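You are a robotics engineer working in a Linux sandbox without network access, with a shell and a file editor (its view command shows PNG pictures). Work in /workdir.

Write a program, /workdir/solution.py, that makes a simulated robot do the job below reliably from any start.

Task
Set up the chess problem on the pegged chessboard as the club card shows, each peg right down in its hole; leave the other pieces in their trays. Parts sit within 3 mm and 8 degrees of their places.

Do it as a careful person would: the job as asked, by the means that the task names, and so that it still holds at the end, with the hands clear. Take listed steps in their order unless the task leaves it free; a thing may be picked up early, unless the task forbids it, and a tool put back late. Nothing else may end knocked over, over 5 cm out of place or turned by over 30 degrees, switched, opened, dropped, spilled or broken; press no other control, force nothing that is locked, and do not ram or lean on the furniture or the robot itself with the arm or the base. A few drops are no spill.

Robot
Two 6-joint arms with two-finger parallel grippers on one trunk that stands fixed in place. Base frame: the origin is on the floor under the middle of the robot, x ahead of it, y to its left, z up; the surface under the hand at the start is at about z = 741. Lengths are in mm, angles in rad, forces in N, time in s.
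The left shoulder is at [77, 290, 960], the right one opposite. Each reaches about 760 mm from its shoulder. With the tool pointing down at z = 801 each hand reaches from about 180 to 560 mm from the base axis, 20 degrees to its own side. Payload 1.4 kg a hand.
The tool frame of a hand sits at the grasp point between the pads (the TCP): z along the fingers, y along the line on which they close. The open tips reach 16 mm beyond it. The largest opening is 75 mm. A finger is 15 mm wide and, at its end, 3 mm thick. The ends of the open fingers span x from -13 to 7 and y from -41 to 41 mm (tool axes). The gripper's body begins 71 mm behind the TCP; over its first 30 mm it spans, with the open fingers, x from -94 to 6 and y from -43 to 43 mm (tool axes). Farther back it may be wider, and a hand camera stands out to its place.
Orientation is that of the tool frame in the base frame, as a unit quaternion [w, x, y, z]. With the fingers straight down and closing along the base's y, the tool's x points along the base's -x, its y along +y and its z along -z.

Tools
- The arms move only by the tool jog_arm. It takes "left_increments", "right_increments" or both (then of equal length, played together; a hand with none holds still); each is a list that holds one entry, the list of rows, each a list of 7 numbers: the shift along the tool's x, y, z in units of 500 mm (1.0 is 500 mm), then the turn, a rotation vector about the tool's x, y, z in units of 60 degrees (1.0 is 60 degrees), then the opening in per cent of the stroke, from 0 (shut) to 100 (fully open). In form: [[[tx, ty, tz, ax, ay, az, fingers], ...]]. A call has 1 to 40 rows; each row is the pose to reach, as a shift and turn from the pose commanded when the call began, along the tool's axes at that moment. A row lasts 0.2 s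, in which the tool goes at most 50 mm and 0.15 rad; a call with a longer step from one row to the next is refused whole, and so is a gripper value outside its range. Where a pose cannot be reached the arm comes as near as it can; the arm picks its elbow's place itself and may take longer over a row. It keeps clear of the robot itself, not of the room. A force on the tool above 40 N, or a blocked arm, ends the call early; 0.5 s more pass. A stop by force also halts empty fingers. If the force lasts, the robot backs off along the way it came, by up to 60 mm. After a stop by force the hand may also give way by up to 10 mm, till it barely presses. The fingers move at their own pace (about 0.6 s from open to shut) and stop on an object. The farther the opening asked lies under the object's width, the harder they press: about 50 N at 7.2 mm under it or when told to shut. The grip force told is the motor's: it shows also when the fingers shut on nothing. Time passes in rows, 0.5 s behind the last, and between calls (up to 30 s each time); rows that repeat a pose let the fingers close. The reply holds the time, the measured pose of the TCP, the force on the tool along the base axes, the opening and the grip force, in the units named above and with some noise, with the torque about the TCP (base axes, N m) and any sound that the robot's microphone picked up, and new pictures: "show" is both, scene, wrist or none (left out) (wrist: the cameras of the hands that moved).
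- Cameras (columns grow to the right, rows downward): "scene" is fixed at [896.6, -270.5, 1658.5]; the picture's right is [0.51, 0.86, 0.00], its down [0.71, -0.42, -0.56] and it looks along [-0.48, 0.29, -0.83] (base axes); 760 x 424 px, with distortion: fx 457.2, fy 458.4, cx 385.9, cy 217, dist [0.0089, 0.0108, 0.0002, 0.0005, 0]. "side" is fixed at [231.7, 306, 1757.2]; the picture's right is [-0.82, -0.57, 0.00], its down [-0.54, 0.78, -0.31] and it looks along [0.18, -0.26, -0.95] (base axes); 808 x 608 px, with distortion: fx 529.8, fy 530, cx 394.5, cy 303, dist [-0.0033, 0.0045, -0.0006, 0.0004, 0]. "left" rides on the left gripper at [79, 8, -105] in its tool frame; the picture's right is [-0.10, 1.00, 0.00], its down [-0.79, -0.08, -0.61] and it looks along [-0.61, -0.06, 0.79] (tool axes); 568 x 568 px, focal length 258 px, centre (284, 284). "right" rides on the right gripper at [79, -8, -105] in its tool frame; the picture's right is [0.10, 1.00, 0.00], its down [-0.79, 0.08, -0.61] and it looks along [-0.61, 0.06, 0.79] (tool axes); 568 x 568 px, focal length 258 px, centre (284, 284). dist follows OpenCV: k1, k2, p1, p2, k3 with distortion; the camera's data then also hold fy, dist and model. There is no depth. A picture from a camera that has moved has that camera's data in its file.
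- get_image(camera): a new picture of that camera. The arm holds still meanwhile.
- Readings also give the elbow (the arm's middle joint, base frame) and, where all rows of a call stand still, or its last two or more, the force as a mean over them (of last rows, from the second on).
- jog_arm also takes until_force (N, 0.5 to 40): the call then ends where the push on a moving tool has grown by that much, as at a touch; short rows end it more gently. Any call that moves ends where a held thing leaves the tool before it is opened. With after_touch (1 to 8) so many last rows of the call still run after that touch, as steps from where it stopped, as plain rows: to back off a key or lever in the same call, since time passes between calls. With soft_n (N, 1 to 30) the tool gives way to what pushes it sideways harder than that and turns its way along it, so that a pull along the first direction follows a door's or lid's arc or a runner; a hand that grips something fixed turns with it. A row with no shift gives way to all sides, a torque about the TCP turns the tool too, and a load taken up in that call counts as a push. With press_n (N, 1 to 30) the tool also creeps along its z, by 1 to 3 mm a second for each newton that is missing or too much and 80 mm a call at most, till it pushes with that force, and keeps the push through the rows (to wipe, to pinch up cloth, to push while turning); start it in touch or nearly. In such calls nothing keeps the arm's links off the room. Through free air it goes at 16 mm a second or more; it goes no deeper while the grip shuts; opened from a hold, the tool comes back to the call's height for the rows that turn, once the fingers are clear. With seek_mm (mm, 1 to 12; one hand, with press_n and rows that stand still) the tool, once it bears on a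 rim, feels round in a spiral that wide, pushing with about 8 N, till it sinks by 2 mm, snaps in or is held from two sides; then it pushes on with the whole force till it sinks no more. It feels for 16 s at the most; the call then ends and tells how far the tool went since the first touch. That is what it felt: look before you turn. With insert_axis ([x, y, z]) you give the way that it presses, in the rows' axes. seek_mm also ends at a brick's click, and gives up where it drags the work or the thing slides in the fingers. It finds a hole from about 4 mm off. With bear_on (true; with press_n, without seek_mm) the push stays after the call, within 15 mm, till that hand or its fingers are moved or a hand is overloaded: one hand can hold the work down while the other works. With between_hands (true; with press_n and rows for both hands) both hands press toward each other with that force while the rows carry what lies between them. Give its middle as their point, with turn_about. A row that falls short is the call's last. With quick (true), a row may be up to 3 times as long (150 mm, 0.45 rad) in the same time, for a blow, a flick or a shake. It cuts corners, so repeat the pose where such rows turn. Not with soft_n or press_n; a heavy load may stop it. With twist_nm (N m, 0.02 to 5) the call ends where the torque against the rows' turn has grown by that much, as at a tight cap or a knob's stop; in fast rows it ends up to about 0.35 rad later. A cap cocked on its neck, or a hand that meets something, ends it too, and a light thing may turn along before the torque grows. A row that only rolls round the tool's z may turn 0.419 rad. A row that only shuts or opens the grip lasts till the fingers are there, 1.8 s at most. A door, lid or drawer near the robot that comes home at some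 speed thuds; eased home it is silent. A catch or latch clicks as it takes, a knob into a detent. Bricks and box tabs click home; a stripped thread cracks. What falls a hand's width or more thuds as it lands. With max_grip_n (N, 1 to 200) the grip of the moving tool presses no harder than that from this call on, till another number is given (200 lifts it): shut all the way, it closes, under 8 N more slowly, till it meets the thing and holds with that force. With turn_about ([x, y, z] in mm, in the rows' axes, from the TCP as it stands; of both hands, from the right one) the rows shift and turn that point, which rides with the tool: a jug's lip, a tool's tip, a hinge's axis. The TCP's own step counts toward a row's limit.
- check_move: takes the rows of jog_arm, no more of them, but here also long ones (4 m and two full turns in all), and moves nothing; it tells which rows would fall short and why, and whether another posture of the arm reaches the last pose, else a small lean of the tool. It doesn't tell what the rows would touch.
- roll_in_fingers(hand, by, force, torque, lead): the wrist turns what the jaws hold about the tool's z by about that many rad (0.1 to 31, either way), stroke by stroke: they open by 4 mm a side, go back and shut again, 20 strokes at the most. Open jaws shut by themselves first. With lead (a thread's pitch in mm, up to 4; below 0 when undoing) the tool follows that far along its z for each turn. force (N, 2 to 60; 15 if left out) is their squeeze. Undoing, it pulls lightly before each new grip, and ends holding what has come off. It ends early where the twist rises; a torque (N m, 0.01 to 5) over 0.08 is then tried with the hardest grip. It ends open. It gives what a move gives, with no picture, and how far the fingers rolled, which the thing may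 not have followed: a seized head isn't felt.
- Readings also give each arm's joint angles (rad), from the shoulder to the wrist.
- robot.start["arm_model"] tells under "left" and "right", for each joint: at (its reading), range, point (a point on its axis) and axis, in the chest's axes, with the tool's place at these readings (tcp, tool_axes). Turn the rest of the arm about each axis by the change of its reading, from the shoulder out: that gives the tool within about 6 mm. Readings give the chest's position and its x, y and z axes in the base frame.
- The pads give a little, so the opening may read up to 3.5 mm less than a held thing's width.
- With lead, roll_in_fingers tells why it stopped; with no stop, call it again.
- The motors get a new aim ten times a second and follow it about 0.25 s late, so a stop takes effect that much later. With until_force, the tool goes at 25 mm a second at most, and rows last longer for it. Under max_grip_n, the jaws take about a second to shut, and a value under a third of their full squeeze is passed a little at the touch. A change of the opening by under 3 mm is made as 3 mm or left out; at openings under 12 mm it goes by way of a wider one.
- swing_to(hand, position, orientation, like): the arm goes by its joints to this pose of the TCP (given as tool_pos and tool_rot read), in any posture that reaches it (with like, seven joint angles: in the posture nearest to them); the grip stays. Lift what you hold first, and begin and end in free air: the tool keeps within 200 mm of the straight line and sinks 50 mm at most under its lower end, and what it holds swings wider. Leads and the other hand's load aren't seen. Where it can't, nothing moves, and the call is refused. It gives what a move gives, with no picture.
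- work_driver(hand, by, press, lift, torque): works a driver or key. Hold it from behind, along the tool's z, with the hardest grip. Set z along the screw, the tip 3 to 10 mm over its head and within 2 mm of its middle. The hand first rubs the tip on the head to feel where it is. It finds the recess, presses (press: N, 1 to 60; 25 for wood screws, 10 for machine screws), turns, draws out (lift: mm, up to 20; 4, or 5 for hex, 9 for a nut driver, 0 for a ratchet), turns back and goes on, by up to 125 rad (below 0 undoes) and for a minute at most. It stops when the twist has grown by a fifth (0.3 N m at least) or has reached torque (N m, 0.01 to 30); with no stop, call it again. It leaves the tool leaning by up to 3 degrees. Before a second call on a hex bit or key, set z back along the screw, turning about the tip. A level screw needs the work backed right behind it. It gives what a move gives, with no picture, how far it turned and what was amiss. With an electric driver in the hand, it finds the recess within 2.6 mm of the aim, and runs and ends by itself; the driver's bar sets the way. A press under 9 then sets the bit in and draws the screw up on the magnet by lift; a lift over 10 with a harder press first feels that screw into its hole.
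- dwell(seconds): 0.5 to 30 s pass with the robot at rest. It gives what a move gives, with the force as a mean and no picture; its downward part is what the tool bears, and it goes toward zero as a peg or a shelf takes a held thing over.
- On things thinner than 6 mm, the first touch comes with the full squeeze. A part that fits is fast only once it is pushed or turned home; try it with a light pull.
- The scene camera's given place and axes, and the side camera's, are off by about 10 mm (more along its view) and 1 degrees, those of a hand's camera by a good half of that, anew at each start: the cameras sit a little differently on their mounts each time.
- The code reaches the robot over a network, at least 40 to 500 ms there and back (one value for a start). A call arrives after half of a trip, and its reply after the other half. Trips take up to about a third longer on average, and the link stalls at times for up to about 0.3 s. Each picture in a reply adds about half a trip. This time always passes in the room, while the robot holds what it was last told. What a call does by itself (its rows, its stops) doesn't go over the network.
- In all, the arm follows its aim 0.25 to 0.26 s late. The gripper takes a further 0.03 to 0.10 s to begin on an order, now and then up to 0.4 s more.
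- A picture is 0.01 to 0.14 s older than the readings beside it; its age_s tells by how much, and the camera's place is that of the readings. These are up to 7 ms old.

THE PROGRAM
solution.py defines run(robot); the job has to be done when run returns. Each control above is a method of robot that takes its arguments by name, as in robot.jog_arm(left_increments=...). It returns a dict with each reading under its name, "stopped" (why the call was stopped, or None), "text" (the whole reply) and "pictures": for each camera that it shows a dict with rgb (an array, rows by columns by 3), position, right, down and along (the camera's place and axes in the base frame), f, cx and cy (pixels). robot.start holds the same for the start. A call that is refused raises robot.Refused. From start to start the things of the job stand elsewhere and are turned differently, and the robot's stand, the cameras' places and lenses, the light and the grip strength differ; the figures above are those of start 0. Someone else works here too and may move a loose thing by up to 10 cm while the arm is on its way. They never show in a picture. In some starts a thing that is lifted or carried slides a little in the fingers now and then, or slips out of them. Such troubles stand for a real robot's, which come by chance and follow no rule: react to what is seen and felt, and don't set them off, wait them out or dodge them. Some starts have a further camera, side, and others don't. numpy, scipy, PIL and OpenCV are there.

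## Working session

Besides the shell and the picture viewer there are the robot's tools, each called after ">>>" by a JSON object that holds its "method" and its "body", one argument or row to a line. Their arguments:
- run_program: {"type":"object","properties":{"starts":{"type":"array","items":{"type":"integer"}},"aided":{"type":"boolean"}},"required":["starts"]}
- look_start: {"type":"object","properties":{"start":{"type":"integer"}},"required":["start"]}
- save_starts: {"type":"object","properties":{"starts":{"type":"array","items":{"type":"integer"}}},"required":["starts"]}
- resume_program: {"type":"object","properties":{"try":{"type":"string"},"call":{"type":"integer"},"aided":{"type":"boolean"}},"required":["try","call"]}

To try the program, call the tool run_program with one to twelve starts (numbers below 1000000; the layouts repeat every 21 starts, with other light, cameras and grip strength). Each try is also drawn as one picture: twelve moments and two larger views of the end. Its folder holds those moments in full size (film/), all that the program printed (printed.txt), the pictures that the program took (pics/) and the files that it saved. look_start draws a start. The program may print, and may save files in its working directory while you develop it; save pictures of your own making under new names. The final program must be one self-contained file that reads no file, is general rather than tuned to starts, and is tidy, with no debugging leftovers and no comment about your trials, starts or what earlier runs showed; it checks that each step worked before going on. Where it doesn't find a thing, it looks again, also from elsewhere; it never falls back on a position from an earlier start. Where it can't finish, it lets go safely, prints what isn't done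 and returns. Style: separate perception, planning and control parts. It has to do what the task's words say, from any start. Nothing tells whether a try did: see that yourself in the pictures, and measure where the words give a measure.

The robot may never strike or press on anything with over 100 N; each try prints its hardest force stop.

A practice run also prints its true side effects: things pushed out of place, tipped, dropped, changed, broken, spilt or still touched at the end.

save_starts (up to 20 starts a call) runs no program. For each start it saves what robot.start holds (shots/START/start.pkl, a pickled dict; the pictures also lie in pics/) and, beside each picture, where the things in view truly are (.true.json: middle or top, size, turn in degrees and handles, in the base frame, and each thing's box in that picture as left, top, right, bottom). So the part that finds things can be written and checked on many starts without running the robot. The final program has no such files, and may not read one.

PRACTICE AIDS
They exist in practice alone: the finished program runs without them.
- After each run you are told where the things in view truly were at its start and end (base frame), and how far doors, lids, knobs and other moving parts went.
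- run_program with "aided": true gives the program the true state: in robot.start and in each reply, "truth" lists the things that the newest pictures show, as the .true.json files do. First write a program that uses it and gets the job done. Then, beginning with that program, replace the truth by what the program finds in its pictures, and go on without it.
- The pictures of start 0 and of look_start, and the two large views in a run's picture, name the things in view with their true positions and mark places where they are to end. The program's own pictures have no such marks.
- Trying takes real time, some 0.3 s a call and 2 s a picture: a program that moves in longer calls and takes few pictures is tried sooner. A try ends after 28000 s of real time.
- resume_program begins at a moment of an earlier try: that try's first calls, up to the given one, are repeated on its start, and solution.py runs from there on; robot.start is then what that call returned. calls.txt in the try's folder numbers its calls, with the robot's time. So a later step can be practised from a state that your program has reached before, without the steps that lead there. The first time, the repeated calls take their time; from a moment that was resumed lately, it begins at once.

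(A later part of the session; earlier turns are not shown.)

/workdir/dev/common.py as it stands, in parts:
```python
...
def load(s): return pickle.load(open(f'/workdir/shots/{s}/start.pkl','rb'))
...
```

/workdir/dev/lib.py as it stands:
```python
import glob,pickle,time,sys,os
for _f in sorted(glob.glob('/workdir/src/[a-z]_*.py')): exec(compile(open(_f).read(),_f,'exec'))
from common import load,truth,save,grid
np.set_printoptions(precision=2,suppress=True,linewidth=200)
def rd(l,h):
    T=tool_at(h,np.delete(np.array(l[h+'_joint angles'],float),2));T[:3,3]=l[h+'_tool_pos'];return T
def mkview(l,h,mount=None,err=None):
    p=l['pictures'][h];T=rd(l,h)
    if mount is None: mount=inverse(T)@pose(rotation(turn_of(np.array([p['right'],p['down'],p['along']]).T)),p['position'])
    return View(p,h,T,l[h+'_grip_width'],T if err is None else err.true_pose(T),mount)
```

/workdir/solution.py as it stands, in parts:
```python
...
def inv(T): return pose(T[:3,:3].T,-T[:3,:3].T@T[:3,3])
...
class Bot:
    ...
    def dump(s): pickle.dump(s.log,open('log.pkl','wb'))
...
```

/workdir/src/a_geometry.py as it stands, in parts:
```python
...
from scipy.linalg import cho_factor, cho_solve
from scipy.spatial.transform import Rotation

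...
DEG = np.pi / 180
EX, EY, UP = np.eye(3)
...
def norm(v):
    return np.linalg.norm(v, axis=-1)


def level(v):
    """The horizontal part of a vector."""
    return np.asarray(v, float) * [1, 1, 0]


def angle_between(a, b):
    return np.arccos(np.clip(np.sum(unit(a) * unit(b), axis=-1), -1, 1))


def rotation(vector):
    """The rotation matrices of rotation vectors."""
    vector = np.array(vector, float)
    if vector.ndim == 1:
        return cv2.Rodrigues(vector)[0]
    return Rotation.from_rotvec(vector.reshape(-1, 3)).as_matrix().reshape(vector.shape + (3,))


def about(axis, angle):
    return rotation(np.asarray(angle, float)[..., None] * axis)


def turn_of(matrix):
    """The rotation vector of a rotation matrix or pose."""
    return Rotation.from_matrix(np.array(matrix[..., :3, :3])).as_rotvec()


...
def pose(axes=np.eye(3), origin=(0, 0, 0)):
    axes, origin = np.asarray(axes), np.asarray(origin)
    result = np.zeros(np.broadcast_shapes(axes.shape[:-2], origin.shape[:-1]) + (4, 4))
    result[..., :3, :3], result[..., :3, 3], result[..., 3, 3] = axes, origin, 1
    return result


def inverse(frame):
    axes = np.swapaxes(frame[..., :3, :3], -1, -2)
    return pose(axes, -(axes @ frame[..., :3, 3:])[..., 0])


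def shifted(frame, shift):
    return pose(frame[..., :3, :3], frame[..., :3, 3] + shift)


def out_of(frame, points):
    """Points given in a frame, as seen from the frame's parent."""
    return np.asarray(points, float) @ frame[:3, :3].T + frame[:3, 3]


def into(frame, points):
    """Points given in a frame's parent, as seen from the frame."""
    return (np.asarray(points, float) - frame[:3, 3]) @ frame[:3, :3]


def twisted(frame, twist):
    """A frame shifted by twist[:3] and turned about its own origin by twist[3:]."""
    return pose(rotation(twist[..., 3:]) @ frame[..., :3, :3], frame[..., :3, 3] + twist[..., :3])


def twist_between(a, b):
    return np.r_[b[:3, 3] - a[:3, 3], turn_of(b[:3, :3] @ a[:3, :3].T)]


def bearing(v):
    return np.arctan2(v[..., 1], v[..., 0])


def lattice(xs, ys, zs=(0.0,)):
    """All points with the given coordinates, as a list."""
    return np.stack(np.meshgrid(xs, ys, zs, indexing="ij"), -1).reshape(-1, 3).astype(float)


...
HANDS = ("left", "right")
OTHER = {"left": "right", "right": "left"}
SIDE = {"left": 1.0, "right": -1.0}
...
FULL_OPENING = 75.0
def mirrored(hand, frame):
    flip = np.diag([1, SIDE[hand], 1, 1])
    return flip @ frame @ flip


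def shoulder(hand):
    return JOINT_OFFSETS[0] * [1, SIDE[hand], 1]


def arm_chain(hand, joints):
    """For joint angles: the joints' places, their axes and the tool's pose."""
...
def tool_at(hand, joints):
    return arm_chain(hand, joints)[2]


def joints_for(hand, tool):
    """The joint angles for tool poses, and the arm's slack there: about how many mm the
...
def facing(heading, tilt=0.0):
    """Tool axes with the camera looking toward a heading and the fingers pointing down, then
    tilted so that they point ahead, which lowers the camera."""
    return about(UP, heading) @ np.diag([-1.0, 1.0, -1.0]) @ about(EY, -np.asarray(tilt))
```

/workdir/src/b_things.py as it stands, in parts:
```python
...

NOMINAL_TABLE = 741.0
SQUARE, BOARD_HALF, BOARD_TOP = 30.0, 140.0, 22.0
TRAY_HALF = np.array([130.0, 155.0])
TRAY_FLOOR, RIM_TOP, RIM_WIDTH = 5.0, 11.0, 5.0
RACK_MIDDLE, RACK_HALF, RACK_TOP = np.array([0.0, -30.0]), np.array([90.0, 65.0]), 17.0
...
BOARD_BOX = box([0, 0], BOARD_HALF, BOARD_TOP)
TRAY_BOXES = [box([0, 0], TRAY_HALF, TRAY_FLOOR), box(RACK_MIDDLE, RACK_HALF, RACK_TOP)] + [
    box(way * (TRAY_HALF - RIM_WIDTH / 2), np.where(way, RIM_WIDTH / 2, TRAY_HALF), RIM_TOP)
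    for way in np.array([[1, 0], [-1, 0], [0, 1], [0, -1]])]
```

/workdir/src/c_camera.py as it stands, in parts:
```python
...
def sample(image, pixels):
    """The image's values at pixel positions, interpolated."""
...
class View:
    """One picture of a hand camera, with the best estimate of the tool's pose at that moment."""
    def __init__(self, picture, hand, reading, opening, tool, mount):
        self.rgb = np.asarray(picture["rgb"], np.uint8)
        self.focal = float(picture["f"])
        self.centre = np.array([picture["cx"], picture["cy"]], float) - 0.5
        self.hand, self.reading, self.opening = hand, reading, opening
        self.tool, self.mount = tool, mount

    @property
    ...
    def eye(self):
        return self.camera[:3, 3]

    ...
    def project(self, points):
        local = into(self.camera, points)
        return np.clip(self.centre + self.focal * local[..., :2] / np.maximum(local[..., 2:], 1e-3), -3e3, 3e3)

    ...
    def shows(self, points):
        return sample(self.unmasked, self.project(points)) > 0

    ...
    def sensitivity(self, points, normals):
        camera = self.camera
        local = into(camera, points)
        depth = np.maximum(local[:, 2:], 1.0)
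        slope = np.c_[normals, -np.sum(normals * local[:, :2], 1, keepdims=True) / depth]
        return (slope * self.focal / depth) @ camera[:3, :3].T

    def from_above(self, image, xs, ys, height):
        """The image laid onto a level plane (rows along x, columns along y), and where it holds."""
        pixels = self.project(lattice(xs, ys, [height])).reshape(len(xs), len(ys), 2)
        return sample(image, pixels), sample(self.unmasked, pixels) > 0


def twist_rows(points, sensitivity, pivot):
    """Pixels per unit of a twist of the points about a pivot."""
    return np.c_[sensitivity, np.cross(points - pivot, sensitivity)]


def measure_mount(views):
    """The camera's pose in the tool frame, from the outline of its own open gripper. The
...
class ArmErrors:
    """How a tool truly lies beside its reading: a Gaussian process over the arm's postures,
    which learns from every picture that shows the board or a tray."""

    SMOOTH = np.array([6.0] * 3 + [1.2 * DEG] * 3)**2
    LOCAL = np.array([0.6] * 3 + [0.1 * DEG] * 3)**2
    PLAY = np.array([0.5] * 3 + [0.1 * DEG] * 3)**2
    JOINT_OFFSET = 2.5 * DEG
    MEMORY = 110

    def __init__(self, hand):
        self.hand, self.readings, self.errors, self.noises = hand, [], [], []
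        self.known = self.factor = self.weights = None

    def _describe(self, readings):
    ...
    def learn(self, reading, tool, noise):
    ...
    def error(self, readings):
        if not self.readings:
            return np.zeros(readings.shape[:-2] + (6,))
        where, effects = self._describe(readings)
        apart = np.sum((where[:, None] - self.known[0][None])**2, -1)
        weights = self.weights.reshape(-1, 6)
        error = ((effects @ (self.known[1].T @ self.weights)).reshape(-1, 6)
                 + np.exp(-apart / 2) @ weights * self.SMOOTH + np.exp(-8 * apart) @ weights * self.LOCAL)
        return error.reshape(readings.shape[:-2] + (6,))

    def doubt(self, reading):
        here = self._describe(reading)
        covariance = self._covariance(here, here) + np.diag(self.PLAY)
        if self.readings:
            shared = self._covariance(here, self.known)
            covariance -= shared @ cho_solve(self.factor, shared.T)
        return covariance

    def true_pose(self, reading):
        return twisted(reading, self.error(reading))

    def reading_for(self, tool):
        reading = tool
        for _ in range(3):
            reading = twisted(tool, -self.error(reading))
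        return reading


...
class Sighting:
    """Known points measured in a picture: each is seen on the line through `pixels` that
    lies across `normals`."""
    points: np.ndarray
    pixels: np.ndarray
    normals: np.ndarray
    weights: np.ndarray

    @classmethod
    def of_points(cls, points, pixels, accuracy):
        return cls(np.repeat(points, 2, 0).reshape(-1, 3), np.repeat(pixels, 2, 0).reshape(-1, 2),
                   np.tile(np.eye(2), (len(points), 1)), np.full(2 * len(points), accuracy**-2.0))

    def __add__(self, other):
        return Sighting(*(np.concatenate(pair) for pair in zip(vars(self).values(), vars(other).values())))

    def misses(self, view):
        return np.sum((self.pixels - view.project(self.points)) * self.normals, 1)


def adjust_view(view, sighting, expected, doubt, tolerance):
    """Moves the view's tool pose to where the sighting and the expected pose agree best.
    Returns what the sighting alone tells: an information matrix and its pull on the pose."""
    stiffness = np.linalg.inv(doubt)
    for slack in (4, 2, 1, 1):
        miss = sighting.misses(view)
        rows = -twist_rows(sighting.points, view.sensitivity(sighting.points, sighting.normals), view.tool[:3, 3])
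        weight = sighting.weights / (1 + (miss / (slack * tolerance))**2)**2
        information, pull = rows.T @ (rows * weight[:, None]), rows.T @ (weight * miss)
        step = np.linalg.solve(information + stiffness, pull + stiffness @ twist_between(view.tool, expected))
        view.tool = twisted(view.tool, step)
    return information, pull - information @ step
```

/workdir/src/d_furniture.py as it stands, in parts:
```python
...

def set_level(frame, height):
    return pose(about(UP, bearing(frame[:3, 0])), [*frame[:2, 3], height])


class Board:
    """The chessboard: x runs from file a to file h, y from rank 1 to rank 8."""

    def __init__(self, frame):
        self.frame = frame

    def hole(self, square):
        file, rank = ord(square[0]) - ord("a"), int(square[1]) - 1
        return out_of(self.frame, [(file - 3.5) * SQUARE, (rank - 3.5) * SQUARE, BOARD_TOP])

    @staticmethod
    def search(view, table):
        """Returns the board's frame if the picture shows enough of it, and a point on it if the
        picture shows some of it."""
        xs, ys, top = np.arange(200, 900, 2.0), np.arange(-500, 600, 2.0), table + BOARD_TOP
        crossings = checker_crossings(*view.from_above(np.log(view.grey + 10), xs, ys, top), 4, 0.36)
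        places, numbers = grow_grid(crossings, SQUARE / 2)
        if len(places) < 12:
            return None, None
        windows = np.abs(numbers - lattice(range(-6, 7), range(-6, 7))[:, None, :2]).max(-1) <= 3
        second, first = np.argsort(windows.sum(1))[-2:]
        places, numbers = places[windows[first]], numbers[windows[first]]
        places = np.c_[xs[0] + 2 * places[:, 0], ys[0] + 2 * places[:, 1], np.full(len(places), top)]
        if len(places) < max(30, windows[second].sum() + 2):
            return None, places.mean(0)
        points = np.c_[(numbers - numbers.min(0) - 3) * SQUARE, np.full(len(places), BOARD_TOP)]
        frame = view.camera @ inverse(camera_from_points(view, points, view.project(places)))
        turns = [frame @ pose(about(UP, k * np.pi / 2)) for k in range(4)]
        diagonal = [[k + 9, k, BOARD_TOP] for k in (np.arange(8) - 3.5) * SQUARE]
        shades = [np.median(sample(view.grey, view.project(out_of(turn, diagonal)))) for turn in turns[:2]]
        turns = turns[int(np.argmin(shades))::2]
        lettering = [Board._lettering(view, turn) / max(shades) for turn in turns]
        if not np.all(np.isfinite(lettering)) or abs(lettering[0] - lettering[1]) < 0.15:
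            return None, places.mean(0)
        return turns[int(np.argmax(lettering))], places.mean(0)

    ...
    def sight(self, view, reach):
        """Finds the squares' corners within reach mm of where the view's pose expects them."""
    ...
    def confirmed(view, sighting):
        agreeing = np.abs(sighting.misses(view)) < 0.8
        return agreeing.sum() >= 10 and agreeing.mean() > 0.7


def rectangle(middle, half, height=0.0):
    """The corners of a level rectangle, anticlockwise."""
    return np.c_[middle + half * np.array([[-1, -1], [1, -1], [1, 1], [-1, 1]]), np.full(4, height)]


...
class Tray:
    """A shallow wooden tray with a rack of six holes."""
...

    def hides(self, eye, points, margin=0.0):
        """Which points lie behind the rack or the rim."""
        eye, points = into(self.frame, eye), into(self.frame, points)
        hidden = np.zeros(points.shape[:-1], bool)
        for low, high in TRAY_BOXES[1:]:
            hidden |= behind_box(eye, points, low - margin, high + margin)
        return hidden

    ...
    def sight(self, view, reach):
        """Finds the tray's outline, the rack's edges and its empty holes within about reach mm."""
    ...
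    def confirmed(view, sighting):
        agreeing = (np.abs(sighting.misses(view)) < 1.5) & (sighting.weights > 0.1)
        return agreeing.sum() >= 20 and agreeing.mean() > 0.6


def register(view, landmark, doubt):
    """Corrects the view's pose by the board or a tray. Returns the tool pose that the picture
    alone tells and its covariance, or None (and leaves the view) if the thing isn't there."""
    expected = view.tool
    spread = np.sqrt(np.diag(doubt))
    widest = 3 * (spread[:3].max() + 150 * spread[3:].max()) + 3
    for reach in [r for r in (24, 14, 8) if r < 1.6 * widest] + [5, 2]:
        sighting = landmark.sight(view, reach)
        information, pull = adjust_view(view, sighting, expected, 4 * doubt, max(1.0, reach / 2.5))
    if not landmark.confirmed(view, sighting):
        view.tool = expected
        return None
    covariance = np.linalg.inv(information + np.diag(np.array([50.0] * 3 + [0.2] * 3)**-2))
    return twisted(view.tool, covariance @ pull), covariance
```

```bash
cd /workdir && python - <<'E'
p='src/d_furniture.py';s=open(p).read()
old=s[s.index("    @staticmethod\n    def search(view, table, board):"):s.index("    def hides(self, eye")]
new='''    @classmethod
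    def search(cls, views, board):
        """The trays, two at the most, that the pictures show beside the board."""
        step, half = 5.0, 46
        xs, ys = np.arange(100, 1000, step), board.frame[1, 3] + np.arange(-750, 750, step)
        off_board = np.abs(into(board.frame, lattice(xs, ys))[:, :2]).max(1).reshape(len(xs), -1) - BOARD_HALF
        total, count = np.zeros((2, len(xs), len(ys)))
        for view in views:
            image, valid = view.from_above(cv2.GaussianBlur(view.colour, (0, 0), 1), xs, ys, TABLE + TRAY_FLOOR)
            valid &= off_board > 12
            warmth = np.log((image[..., 0] + 8) / (image[..., 2] + 8))
            plain = np.percentile(warmth[valid & (off_board < 60)], 30)
            total += np.clip((warmth - plain - 0.3) / 0.15, -1, 1) * valid
            count += valid
        evidence = (total / np.maximum(count, 1)).astype(np.float32)
        span, headings, matches = np.arange(-half, half + 1) * step, np.arange(0, 180, 2) * DEG, []
        for heading in headings:
            beyond = (np.abs(lattice(span, span) @ about(UP, heading))[:, :2] - TRAY_HALF).max(1)
            inner, outer = beyond < 0, (beyond > 0) & (beyond < 22)
            template = (inner / inner.sum() - outer / outer.sum()).reshape(len(span), -1) / 2
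            matches.append(cv2.matchTemplate(evidence, template.astype(np.float32), cv2.TM_CCORR))
        matches, trays = np.array(matches), []
        while len(trays) < 2 and matches.max() > 0.55:
            turn, row, column = np.unravel_index(matches.argmax(), matches.shape)
            matches[:, max(row - half, 0):row + half, max(column - half, 0):column + half] = 0
            frames = [pose(about(UP, headings[turn] + flip), [xs[row + half], ys[column + half], TABLE])
                      for flip in (0, np.pi)]
            tray = cls(min(frames, key=lambda frame: cls._rack_hue(views, frame)))
            if tray.fit(views):
                trays.append(tray)
        return trays

    @staticmethod
    def _rack_hue(views, frame):
        """Green over red where the rack should be; the rack's wood is redder than the floor's."""
        strip = out_of(frame, lattice(np.arange(-70, 71, 4), np.arange(-80, -49, 4), [RACK_TOP]))
        colours = np.vstack([sample(view.colour, view.project(strip))[view.shows(strip)] for view in views]) + 1
        return np.median(colours[:, 1] / colours[:, 0]) if len(colours) else 1.0

    def fit(self, views):
        """Shifts and turns the tray onto its edges in pictures of known pose; tells if it fits."""
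        for reach in (14, 8, 5, 2, 2):
            sightings = [self.sight(view, reach) for view in views]
            rows = np.vstack([twist_rows(s.points, view.sensitivity(s.points, s.normals), self.frame[:3, 3])
                              for view, s in zip(views, sightings)]) * [1, 1, 0, 0, 0, 1]
            miss = np.concatenate([s.misses(view) for view, s in zip(views, sightings)])
            weight = np.concatenate([s.weights for s in sightings]) / (1 + (3 * miss / reach)**2)
            self.frame = twisted(self.frame, np.linalg.solve(rows.T @ (rows * weight[:, None]) + 1e-2 * np.eye(6),
                                                             rows.T @ (weight * miss)))
        return any(self.confirmed(view, sighting) for view, sighting in zip(views, sightings))

'''
s=s.replace(old,new)
s=s.replace('''    def search(view, table):''','''    def search(view):''').replace("table + BOARD_TOP","TABLE + BOARD_TOP")
old=s[s.index("def register("):]
new='''def register(view, landmarks, doubt):
    """Corrects the view's pose by the board or trays, the first of which it must show. Returns
    the tool pose that the picture alone tells and its covariance, or None if it doesn't fit."""
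    expected = view.tool
    spread = np.sqrt(np.diag(doubt))
    widest = 3 * (spread[:3].max() + 150 * spread[3:].max()) + 3
    for reach in [r for r in (24, 14, 8) if r < 1.6 * widest] + [5, 2]:
        sighting = landmarks[0].sight(view, reach)
        adjust_view(view, sighting, expected, 4 * doubt, max(1.0, reach / 2.5))
    if not landmarks[0].confirmed(view, sighting):
        view.tool = expected
        return None
    for landmark in landmarks[1:]:
        further = landmark.sight(view, 3)
        if landmark.confirmed(view, further):
            sighting += replace(further, weights=further.weights * 0.1)
    information, pull = adjust_view(view, sighting, expected, 4 * doubt, 1.0)
    covariance = np.linalg.inv(information + np.diag(np.array([50.0] * 3 + [0.2] * 3)**-2))
    return twisted(view.tool, covariance @ pull), covariance
'''
s=s.replace(old,new)
s=s.replace('''def set_level(frame, height):
    return pose(about(UP, bearing(frame[:3, 0])), [*frame[:2, 3], height])''','''def set_level(frame):
    return pose(about(UP, bearing(frame[:3, 0])), [*frame[:2, 3], TABLE])''')
open(p,'w').write(s)
p='src/b_things.py';s=open(p).read()
s=s.replace("NOMINAL_TABLE = 741.0","TABLE = 741.0  # All heights count from the table; what it differs from this goes into the arms' errors.")
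open(p,'w').write(s)
p='src/c_camera.py';s=open(p).read()
s=s.replace('''        self.known = self.factor = self.weights = None
''','''        self.known = self.factor = self.weights = None
''')
s=s.replace('''                 + np.exp(-apart / 2) @ weights * self.SMOOTH + np.exp(-8 * apart) @ weights * self.LOCAL)
''','''                 + np.exp(-apart / 2) @ weights * self.SMOOTH + np.exp(-8 * apart) @ weights * self.LOCAL
                 + np.exp(-20 * apart[:, -1:]) * weights[-1] * self.PLAY)
''')
s=s.replace("LOCAL = np.array([0.6] * 3 + [0.1 * DEG] * 3)**2","LOCAL = np.array([1.0] * 3 + [0.2 * DEG] * 3)**2")
open(p,'w').write(s)
E
cat > src/g_scene.py <<'E'
# ======================================================================================
# Perception: all that is known of the table.
# ======================================================================================

class Eye:
    """A hand's camera: turns its pictures into views and learns where the hand truly is."""

    def __init__(self, hand, picture, reading):
        axes = rotation(turn_of(np.array([picture[name] for name in ("right", "down", "along")]).T))
        self.hand, self.mount = hand, inverse(reading) @ pose(axes, picture["position"])
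        self.errors = ArmErrors(hand)

    def view(self, picture, reading, opening):
        return View(picture, self.hand, reading, opening, self.errors.true_pose(reading), self.mount)

    def locate(self, view, landmarks):
        """Corrects the view's pose by the first landmark that fits; tells if there was one."""
        for first in landmarks:
            for widening in (1, 30):
                found = register(view, [first] + [other for other in landmarks if other is not first],
                                 widening * self.errors.doubt(view.reading))
                if found is not None:
                    self.errors.learn(view.reading, *found)
                    view.landmark = first
                    return True
        return False

    def locate_afresh(self, view, board):
        """The same by a search for the board, however far off the view's pose is."""
        seen = Board.search(view)[0]
        if seen is not None:
            view.tool = board.frame @ inverse(seen) @ view.tool
        return seen is not None and self.locate(view, [board])


class Scene:
    def __init__(self):
        self.board, self.card, self.trays, self.pieces = None, None, [], []

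    def landmarks_near(self, point):
        """The two nearest of board and trays."""
        landmarks = self.trays + [self.board] * (self.board is not None)
        return sorted(landmarks, key=lambda landmark: norm(level(landmark.frame[:3, 3] - point)))[:2]

    def solids(self):
        """The frames of board and trays, each with the boxes that it is made of."""
        boards = [(self.board.frame, [BOARD_BOX])] if self.board else []
        return boards + [(tray.frame, TRAY_BOXES) for tray in self.trays]

    def ground_gap(self, points):
        """How far points lie from the table, the board and the trays; below zero inside them."""
        gap = points[..., 2] - TABLE
        for frame, boxes in self.solids():
            local = into(frame, points)
            near = np.abs(local).max(-1) < 200
            local, least = local[near], gap[near]
            for low, high in boxes:
                beyond = np.maximum(low - local, local - high)
                beyond[:, 2] = local[:, 2] - high[2]
                least = np.minimum(least, norm(np.maximum(beyond, 0)) + np.minimum(beyond.max(-1), 0))
            gap[near] = least
        return gap
E
cat > src/h_clearance.py <<'E'
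# ======================================================================================
# Planning: room for the hand. Bodies are lists of balls (x, y, z, radius).
# ======================================================================================

def finger_balls():
    """The wedge of the finger on the tool's +y side, with its pad at y = 0."""
    balls = [[x, y, 16, 0] for x in (-4.9, 6.3) for y in (0, 2.7)]
    for z in (14.5, 11, 7, 2.8, -3, -10, -18, -27, -37, -48, -60):
        back = np.interp(z, [-57, -38, 2.8, 16], [-92, -55, -17.6, -4.9])
        radius = np.interp(z, [-55, -11, 16], [25, 7.3, 2.7]) / 2
        first, last = back + 1.35 * radius, 6.3 - radius
        balls += [[x, radius, z, radius] for x in np.linspace(first, last, 2 + int((last - first) / (3 + radius)))]
    return np.array(balls)


FINGER = finger_balls()
PALM = np.vstack([np.c_[lattice([-78, -55, -32, -10], [-48, -24, 0, 24, 48], [-86]), np.full(20, 18)],
                  [[-44, 0, z, 38] for z in (-115, -140, -170)],
                  [[x, 7, -120, 12] for x in (10, 30, 50, 68)], [[86, 7, -114, 19]]])
FAR = 60.0


def hand_balls(hand, opening):
    finger = FINGER + [0, opening / 2, 0, 0]
    return np.vstack([finger, finger * [1, -1, 1, 1], PALM * [1, SIDE[hand], 1, 1]])


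def carried(frames, balls):
    """The middles of balls that ride on each of some frames."""
    return balls[:, :3] @ np.swapaxes(frames[..., :3, :3], -1, -2) + frames[..., None, :3, 3]


def link_middles(hand, tools):
    """The middles of balls of LINK_RADIUS along the arm, from its shoulder to its wrist."""
    places = arm_chain(hand, joints_for(hand, tools)[0])[0][..., 1:5, :]
    shares = np.arange(1, 5)[:, None, None] / 4
    middles = places[..., None, :-1, :] * (1 - shares) + places[..., None, 1:, :] * shares
    return middles.reshape(tools.shape[:-2] + (-1, 3))


class Room:
    """The free space for one arm, as the scene and the other arm leave it."""

    LINK_RADIUS = 45.0
    BESIDE_TRAYS = 270.0

    def __init__(self, scene, hand, other_tool=None, ignore=None):
        self.scene, self.hand, self.other = scene, hand, None
        self.pieces = [piece for piece in scene.pieces if piece is not ignore and piece.frame is not None]
        if other_tool is not None:
            palm, links = hand_balls(OTHER[hand], FULL_OPENING)[::-3], link_middles(OTHER[hand], other_tool)
            self.other = np.vstack([np.c_[carried(other_tool, palm), palm[:, 3] + 15],
                                    np.c_[links, np.full(len(links), self.LINK_RADIUS)]])

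    def wall_gap(self, points):
        """How far points stay from the card, the other arm and whatever stands beside the trays."""
        gap = np.full(points.shape[:-1], 1e3)
        if self.scene.board is not None:
            local = points - self.scene.board.frame[:3, 3]
            gap = np.maximum((165 - local[..., 0]) * 0.88 + local[..., 2] * 0.48, np.abs(local[..., 1]) - 290)
        if len(self.scene.trays) == 2:
            right, left = sorted(tray.frame[1, 3] for tray in self.scene.trays)
            gap = np.minimum(gap, self.BESIDE_TRAYS + np.minimum(points[..., 1] - right, left - points[..., 1]))
        if self.other is not None:
            apart = cdist(points.reshape(-1, 3), self.other[:, :3]) - self.other[:, 3]
            gap = np.minimum(gap, apart.min(-1).reshape(gap.shape))
        return gap

    def piece_gap(self, points):
        gap = np.full(points.shape[:-1], 1e3)
        low = points[..., 2] < TABLE + 85 + FAR
        points, least = points[low], gap[low]
        for piece in self.pieces:
            least = np.minimum(least, piece.gap(points))
        gap[low] = least
        return gap

    def gaps(self, tools, balls):
        """For tool poses: how far a body on the tool stays from the ground, and from all else."""
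        points = carried(tools, balls)
        links = link_middles(self.hand, tools)[..., 1::3, :]
        rest = (np.minimum(self.piece_gap(points), self.wall_gap(points)) - balls[:, 3]).min(-1)
        return ((self.scene.ground_gap(points) - balls[:, 3]).min(-1),
                np.minimum(rest, self.wall_gap(links).min(-1) - self.LINK_RADIUS))

    def gap(self, tools, balls):
        return np.minimum(*self.gaps(tools, balls))
E
cat > src/i_paths.py <<'E'
# ======================================================================================
# Planning: ways and viewpoints.
# ======================================================================================

def straight(start, end, step, turn=0.12):
    """Poses along the straight way to the end, at most a step (mm) and a turn apart."""
    twist = twist_between(start, end)
    count = int(max(norm(twist[:3]) / step, norm(twist[3:]) / turn)) + 1
    return twisted(start, np.arange(1, count + 1)[:, None] / count * twist)


def plan_way(room, errors, start, end, balls, margin):
    """True tool poses from start to end: by the joints, and only as high as it takes to clear
    everything by the margin. None if there is no such way."""
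    first, last = (joints_for(room.hand, errors.reading_for(tool))[0] for tool in (start, end))
    count = 2 + int(max(norm(end[:3, 3] - start[:3, 3]) / 12, np.abs(last - first).max() / 0.05))
    way = errors.true_pose(tool_at(room.hand, np.linspace(first, last, count)))
    way[0], way[-1] = start, end
    lifts, blocked = np.zeros(count), np.ones(count, bool)
    while blocked.any():
        if lifts.max() > 200:
            return None
        lacking = margin - room.gap(shifted(way, np.outer(lifts, UP))[blocked], balls)
        lifts[blocked] += np.where(lacking > 0, np.clip(lacking, 3, 20), 0)
        blocked[blocked] = lacking > 0
    apart = np.abs(np.subtract.outer(np.arange(count), np.arange(count)))
    way = shifted(way, np.outer((lifts - 5 * np.maximum(apart - 1, 0)).max(1), UP))
    if joints_for(room.hand, errors.reading_for(way[1:]))[1].min() < 0:
        return None
    return np.concatenate([way, end[None]])


def parked(hand):
    return pose(facing(0.0), [290, 300 * SIDE[hand], TABLE + 200])


def overviews(hand):
    """Tool poses high over the table, from the hand's own side inward; then further ones."""
    return [pose(facing(SIDE[hand] * heading * DEG, tilt * DEG), [x, SIDE[hand] * y + 50, TABLE + height])
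            for x, y, height, heading, tilt in (
                (440, 330, 290, 0, 15), (460, 190, 270, -8, 17), (445, 40, 290, -15, 15), (480, 10, 200, -30, 12),
                (430, -90, 250, -40, 10), (520, 120, 250, 10, 20), (500, 420, 270, 15, 20), (360, 150, 270, 0, 5))]


def viewpoints(room, eye, target, distance, balls):
    """Reachable, free tool poses from which the camera sees a target clear of the fingers."""
    radial = bearing(target - shoulder(room.hand))
    heading, tilt, pitch = lattice(np.arange(-120, 121, 15), np.arange(-30, 56, 10), [8, 22]).T * DEG
    axes = facing(radial + heading, tilt)
    rays = facing(radial + heading, tilt + pitch)[:, :, 2]
    tools = pose(axes, target - distance * rays - axes @ eye.mount[:3, 3])
    tools = tools[joints_for(room.hand, eye.errors.reading_for(tools))[1] > 15]
    return tools[room.gap(tools, balls) > 25]


def best_viewpoint(room, eye, target, distance, balls, heading, elevation, near):
    """Of the viewpoints, the one that looks most nearly along a heading and down by an elevation
    and is soon reached from the pose `near`; from farther off if need be."""
    for extra in (0, 30, 60, 100, 160):
        tools = viewpoints(room, eye, target, distance + extra, balls)
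        if len(tools):
            rays = target - (tools @ eye.mount)[:, :3, 3]
            effort = np.abs(joints_for(room.hand, tools)[0] - joints_for(room.hand, near)[0]).max(1)
            return tools[np.argmin(angle_between(rays, facing(heading, np.pi / 2 - elevation)[:, 2]) + 0.08 * effort)]
    return None
E
cat > src/k_arm.py <<'E'
# ======================================================================================
# Control: one arm.
# ======================================================================================

class Setback(Exception):
    """A step didn't work; the scene has to be looked at again."""


class Arm:
    """Moves a hand to true poses, closing the loop on its readings, and takes its pictures."""

    def __init__(self, robot, hand):
        self.robot, self.hand = robot, hand
        self._take_in(robot.start)
        self.command, self.aim = self.reading, FULL_OPENING
        picture = (robot.start if hand in robot.start["pictures"] else robot.get_image(camera=hand))["pictures"][hand]
        self.eye = Eye(hand, picture, self.reading)

    def _take_in(self, reply):
        joints = np.delete(np.array(reply[f"{self.hand}_joint angles"], float), 2)
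        self.reading = pose(tool_at(self.hand, joints)[:3, :3], reply[f"{self.hand}_tool_pos"])
        self.opening = float(reply[f"{self.hand}_grip_width"])
        self.force = np.array(reply.get(f"{self.hand}_mean force", reply[f"{self.hand}_contact_force"]), float)

    @property
    def tool(self):
        return self.eye.errors.true_pose(self.reading)

    def _play(self, commands, **options):
        """Runs through commanded poses, a row each; returns the last reply."""
        for begin in range(0, len(commands), 40):
            steps = inverse(self.command) @ np.array(commands[begin:begin + 40])
            rows = np.c_[steps[:, :3, 3] / 500, turn_of(steps) / (60 * DEG),
                         np.full(len(steps), np.clip(100 * self.aim / FULL_OPENING, 0, 100))]
            try:
                reply = self.robot.jog_arm(**{f"{self.hand}_increments": [rows.tolist()]}, **options)
            except self.robot.Refused as refusal:
                raise Setback(f"the {self.hand} arm refused a move: {refusal}") from None
            self._take_in(reply)
            self.command = self.command @ steps[-1]
            if reply["stopped"] or norm(self.command[:3, 3] - self.reading[:3, 3]) > 40:
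                self.command = self.reading
                raise Setback(f"the {self.hand} arm stopped short: {reply['stopped']}")
        return reply

    def follow(self, tools, step=30.0):
        """Goes through true tool poses, at most a step (mm) a row."""
        fine = [self.command]
        for reading in self.eye.errors.reading_for(np.array(tools)):
            fine.extend(straight(fine[-1], reading, step / 5, 0.025))
        commands = [self.command]
        for here, following in zip(fine, fine[1:]):
            twist = twist_between(commands[-1], following)
            if norm(twist[:3]) > step or norm(twist[3:]) > 0.125:
                commands.append(here)
        self._play(commands[1:] + fine[-1:] * 2)

    def nudge(self, shift, step=3.0):
        """Shifts the commanded pose."""
        commands = list(straight(self.command, shifted(self.command, shift), step))
        self._play(commands + commands[-1:])

    def settle(self, place, point=(0, 0, 0), tolerance=(0.7, 0.7, 1.5), tries=4):
        """Brings a point of the tool to a true place against sag and friction; returns the miss."""
        miss = place - out_of(self.tool, point)
        for _ in range(tries):
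            if norm(miss / tolerance) < 1:
                break
            self.nudge(0.8 * miss)
            miss = place - out_of(self.tool, point)
        return miss

    def set_fingers(self, opening, **options):
        self.aim = opening
        self._play([self.command] * 3, **options)

    def look(self):
        reply = self.robot.get_image(camera=self.hand)
        return self.eye.view(reply["pictures"][self.hand], self.reading, self.opening)
E
cat > src/l_job.py <<'E'
# ======================================================================================
# Control: looking around.
# ======================================================================================

class Crew:
    """Both arms in their scene: moves them through free air and has them look at things."""

    def __init__(self, robot):
        self.scene = Scene()
        self.arms = {hand: Arm(robot, hand) for hand in HANDS}

    def room(self, hand, ignore=None):
        return Room(self.scene, hand, self.arms[OTHER[hand]].tool, ignore)

    def travel(self, hand, tool, margin=20.0, load=None):
        arm = self.arms[hand]
        balls = hand_balls(hand, arm.opening)
        if load is not None:
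            balls = np.vstack([balls, load])
        way = plan_way(self.room(hand), arm.eye.errors, arm.tool, tool, balls, margin)
        if way is None:
            raise Setback(f"there is no free way for the {hand} arm")
        arm.follow(way)

    def park(self, hand):
        if norm(self.arms[hand].tool[:3, 3] - parked(hand)[:3, 3]) > 50:
            self.travel(hand, parked(hand))

    def look(self, hand, point):
        """A new view whose pose is corrected by the landmarks near a point."""
        view = self.arms[hand].look()
        self.arms[hand].eye.locate(view, self.scene.landmarks_near(point))
        return view

    def look_at(self, hand, target, distance, turn, elevation):
        """A view of a target, from a direction turned aside from the arm's own."""
        arm = self.arms[hand]
        tool = best_viewpoint(self.room(hand), arm.eye, target, distance, hand_balls(hand, arm.opening),
                              bearing(target - shoulder(hand)) + turn, elevation, arm.tool)
        if tool is None:
            raise Setback(f"the {hand} arm has no place to look from")
        self.travel(hand, tool)
        return self.look(hand, target)

    def _get_bearings(self, hand):
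        """Looks over the table till the camera's mount and the board are found."""
        arm, views = self.arms[hand], []
        self.park(OTHER[hand])
        for tool in overviews(hand):
            self.travel(hand, tool)
            views.append(arm.look())
            mount = measure_mount(views) if len(views) >= 4 else None
            if mount is None:
                continue
            arm.eye.mount = mount
            for view in views:
                view.mount = mount
            seen = [frame for frame in (Board.search(view)[0] for view in views) if frame is not None]
            if len(seen) >= 2:
                self.scene.board = self.scene.board or Board(set_level(seen[-1]))
                return [view for view in views if arm.eye.locate_afresh(view, self.scene.board)]
        raise Setback(f"the {hand} camera doesn't find the board")

    def find_furniture(self):
        self.scene.board, self.scene.trays = None, []
        views = [view for hand in HANDS for view in self._get_bearings(hand)]
        self.scene.trays = Tray.search(views, self.scene.board)
        if len(self.scene.trays) < 2:
            raise Setback("a tray isn't found")

    def survey(self, tray):
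        hand = min(HANDS, key=lambda hand: norm(tray.frame[:3, 3] - shoulder(hand)))
        self.park(OTHER[hand])
        corners = out_of(tray.frame, rectangle(np.array([0, -15]), np.array([70, 85]), RACK_TOP))
        return [self.look_at(hand, corner, 250, turn * DEG, 58 * DEG)
                for turn, round_trip in ((-40, corners), (40, corners[::-1])) for corner in round_trip]
E
sed -i 's/^from scipy.spatial.transform import Rotation/from scipy.spatial.distance import cdist\nfrom scipy.spatial.transform import Rotation/' src/a_geometry.py
python - <<'E'
p='/workdir/src/c_camera.py';s=open(p).read()
s=s.replace("        self.tool, self.mount = tool, mount\n","        self.tool, self.mount, self.landmark = tool, mount, None\n");open(p,'w').write(s)
E
cat > dev/hook.py <<'E'


# ---- development hooks ----
import pickle as _pk, time as _time, traceback as _tb
np.set_printoptions(precision=1, suppress=True, linewidth=200)
_LOG = None; _TXT = None; TRUTH = {}; _N = [0]; _PENDING = []
def note(*a):
    print(f'[{_N[0]}]', *a, file=_TXT, flush=True)
def record(kind, **d):
    _pk.dump(dict(kind=kind, call=_N[0], **d), _LOG); _LOG.flush()
def flush_views():
    while _PENDING:
        v = _PENDING.pop(0)
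        record('view', n=v.n, rgb=v.rgb, f=v.focal, hand=v.hand, reading=v.reading, opening=v.opening, tool=v.tool, mount=v.mount,
               located=v.landmark is not None, tag=v.tag, truth=v.truth)
class Proxy:
    def __init__(s, robot):
        global _LOG, _TXT
        _LOG = open('log.pk', 'wb'); _TXT = open('notes.txt', 'w'); _N[0] = 0; TRUTH.clear(); del _PENDING[:]
        s.r = robot; s.start = robot.start; s.Refused = robot.Refused; s.seen(robot.start); s.last = robot.start
    def seen(s, r):
        for t in r.get('truth') or []:
            k = t['name']
            if k == 'black pegged pawn':
                both = [u for u in r['truth'] if u['name'] == k]
                ks = [k + '0', k + '1']
                d = [norm(np.subtract(TRUTH[x]['centre'], t['centre'])) if x in TRUTH else 15 for x in ks]
                k = ks[[u is t for u in both].index(True)] if len(both) == 2 else ks[int(np.argmin(d))]
            TRUTH[k] = dict(t, call=_N[0])
    def __getattr__(s, name):
        def call(**kw):
            if len(_PENDING) > 12: flush_views()
            r = getattr(s.r, name)(**kw); _N[0] += 1; s.seen(r); s.last = r
            record('call', name=name, kw=kw, reply={k: v for k, v in r.items() if k != 'pictures'})
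            return r
        return call
TAG = ['']
_look = Arm.look
def _look2(s):
    v = _look(s); v.n = _N[0]; v.tag = TAG[0]; v.truth = s.robot.last.get('truth'); _PENDING.append(v); return v
Arm.look = _look2
def true_frame(t):
    return pose(about(UP, t['yaw'] * DEG), [*t['centre'][:2], t['foot_top_z'][0]])
def to_world(scene, centre):
    "truth point -> my world, through the nearest landmark"
    names = [n for n in ('pegged chessboard', 'white chessmen tray', 'black chessmen tray') if n in TRUTH]
    n = min(names, key=lambda n: norm(np.subtract(TRUTH[n]['centre'], centre)))
    F = scene.board.frame if 'board' in n else sorted(scene.trays, key=lambda t: t.frame[1, 3])['white' in n].frame
    return out_of(F @ inverse(true_frame(TRUTH[n])), centre)
E
cat > dev/e4.py <<'E'
def run(robot):
    robot=Proxy(robot);c=Crew(robot);t0=_time.process_time()
    try:
        TAG[0]='over';c.find_furniture();flush_views();S=c.scene
        record('scene',board=S.board.frame,trays=[t.frame for t in S.trays])
        W=S.board.frame@inverse(true_frame(TRUTH['pegged chessboard']))
        for t,n in zip(sorted(S.trays,key=lambda t:t.frame[1,3]),('black','white')):
            print(twist_between(W@true_frame(TRUTH[n+' chessmen tray']),t.frame)*[1,1,1,57,57,57],end=' ')
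        for t,n in zip(sorted(S.trays,key=lambda t:t.frame[1,3]),('black','white')):
            TAG[0]='survey '+n;V=c.survey(t);print(sum(v.landmark is t for v in V),end=' ');h=V[0].hand
            for k,u in list(TRUTH.items()):
                if k.startswith(n+' pegged') and (u['tilt']>30 or 'knight' in k or 'bishop' in k):
                    p=to_world(S,u['centre']);TAG[0]=k
                    for turn in (-45,45): c.look_at(h,p+UP*(TABLE+25-p[2]),200,turn*DEG,(65 if u['tilt']>30 else 50)*DEG)
            TAG[0]='card';b=S.board.frame[:3,3]
            c.travel(h,pose(facing(-SIDE[h]*10*DEG,58*DEG),[b[0]+15,b[1]+SIDE[h]*25,TABLE+265]));c.look(h,b)
        print(robot.last['time'],_time.process_time()-t0,[k for k in robot.last])
    except Exception: print(_tb.format_exc()[-600:])
    flush_views();record('truth',truth=TRUTH)
E
cat > build.sh <<'E'
#!/bin/bash
# build.sh [extra dev files]
cd /workdir
python - "$@" <<'P'
import glob,sys
s='\n\n\n'.join(open(f).read().strip('\n') for f in sorted(glob.glob('src/[a-z]_*.py')))+'\n'
for f in sys.argv[1:]: s+=open('dev/'+f+'.py').read()+'\n'
open('solution.py','w').write(s);compile(s,'solution.py','exec');print(len(s.splitlines()),'lines')
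P
E
chmod +x build.sh; ./build.sh hook e4
cd dev; cat > fake.py <<'E'
"kinematic dry run with no pictures"
from lib import *
S=Scene();st=load(0)
class R:
    start=st;Refused=RuntimeError
arms={h:Arm(R,h) for h in HANDS}
for h in HANDS:
    print(joints_for(h,np.array(overviews(h)+[parked(h)]))[1])
    print(len(plan_way(Room(S,h,arms[OTHER[h]].tool),arms[h].eye.errors,arms[h].tool,parked(h),hand_balls(h,75),20)))
S.board=Board(pose(about(UP,-97*DEG),[575,14,741]));S.trays=[Tray(pose(about(UP,-96*DEG),p)) for p in ([595,361,741],[530,-276,741])]
for h,tray in zip(HANDS,S.trays):
    T=arms[h].tool;room=Room(S,h,parked(OTHER[h]));t=time.time()
    for turn in (-40,40):
      for c in out_of(tray.frame, rectangle(np.array([0, -15]), np.array([70, 85]), RACK_TOP)):
        U=best_viewpoint(room,arms[h].eye,c,250,hand_balls(h,75),bearing(c-shoulder(h))+turn*DEG,58*DEG,T)
        w=plan_way(room,arms[h].eye.errors,T,U,hand_balls(h,75),20);print(U[:3,3],U[:3,2],None if w is None else len(w));T=U
    print(time.time()-t)
E
python fake.py
```

```text
1195 lines
[ 33.14  54.52  -5.77   6.93 -40.66  14.49  12.06  26.42  75.05]
18
[  37.52   33.18  -38.07  -44.5  -104.61  -20.1    33.16   11.13   75.05]
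19
[468.24 452.41 878.96] [ 0.15 -0.08 -0.98] 34
[458.59 323.02 878.96] [ 0.12 -0.12 -0.98] 13
[624.89 287.61 902.46] [ 0.48 -0.14 -0.87] 17
[616.36 435.86 894.69] [ 0.61 -0.21 -0.77] 15
[491.53 406.45 878.96] [ 0.08  0.15 -0.98] 29
[467.05 272.2  878.96] [ 0.12  0.12 -0.98] 14
[627.46 270.93 902.46] [ 0.49  0.12 -0.87] 17
[633.27 381.45 894.69] [ 0.48  0.43 -0.77] 12
0.22531509399414062
[ 409.84 -170.87  880.34] [ 0.15 -0.09 -0.98] 16
[ 406.   -301.74  880.34] [ 0.11 -0.13 -0.98] 13
[ 577.35 -322.15  903.48] [ 0.32 -0.39 -0.87] 19
[ 584.69 -187.69  903.48] [ 0.4  -0.29 -0.87] 14
[ 412.8  -223.96  880.34] [ 0.09  0.15 -0.98] 35
[ 389.81 -352.39  880.34] [ 0.13  0.11 -0.98] 13
[ 561.51 -367.88  903.48] [ 0.39  0.32 -0.87] 17
[ 580.93 -235.95  903.48] [ 0.29  0.4  -0.87] 14
0.27402472496032715
```

```bash
cd /workdir && python - <<'E'
p='src/i_paths.py';s=open(p).read()
old=s[s.index("    return [pose(facing(SIDE[hand] * heading"):s.index("def viewpoints")]
new='''    return [mirrored(hand, pose(facing(heading * DEG, tilt * DEG), [x, y, TABLE + height]))
            for x, y, height, heading, tilt in (
                (440, 370, 280, 5, 18), (450, 220, 270, -8, 18), (450, 100, 255, -24, 22), (460, 0, 220, -40, 30),
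                (500, 60, 180, -30, 25), (520, 180, 230, 0, 25), (500, 440, 250, 15, 22), (360, 180, 250, 0, 8))]


'''
s=s.replace(old,new);open(p,'w').write(s)
E
cd dev; python fake.py | head -4; cd ..; ./build.sh hook e4; wc -l src/*
```

```text
[60.33 62.92 55.74 55.92 52.59 49.32 39.62 52.72 75.05]
18
[60.33 62.92 55.74 55.92 52.59 49.32 39.62 52.72 75.05]
19
1195 lines
  176 src/a_geometry.py
   39 src/b_things.py
  237 src/c_camera.py
  288 src/d_furniture.py
   62 src/g_scene.py
   87 src/h_clearance.py
   65 src/i_paths.py
   79 src/k_arm.py
   76 src/l_job.py
 1109 total
```

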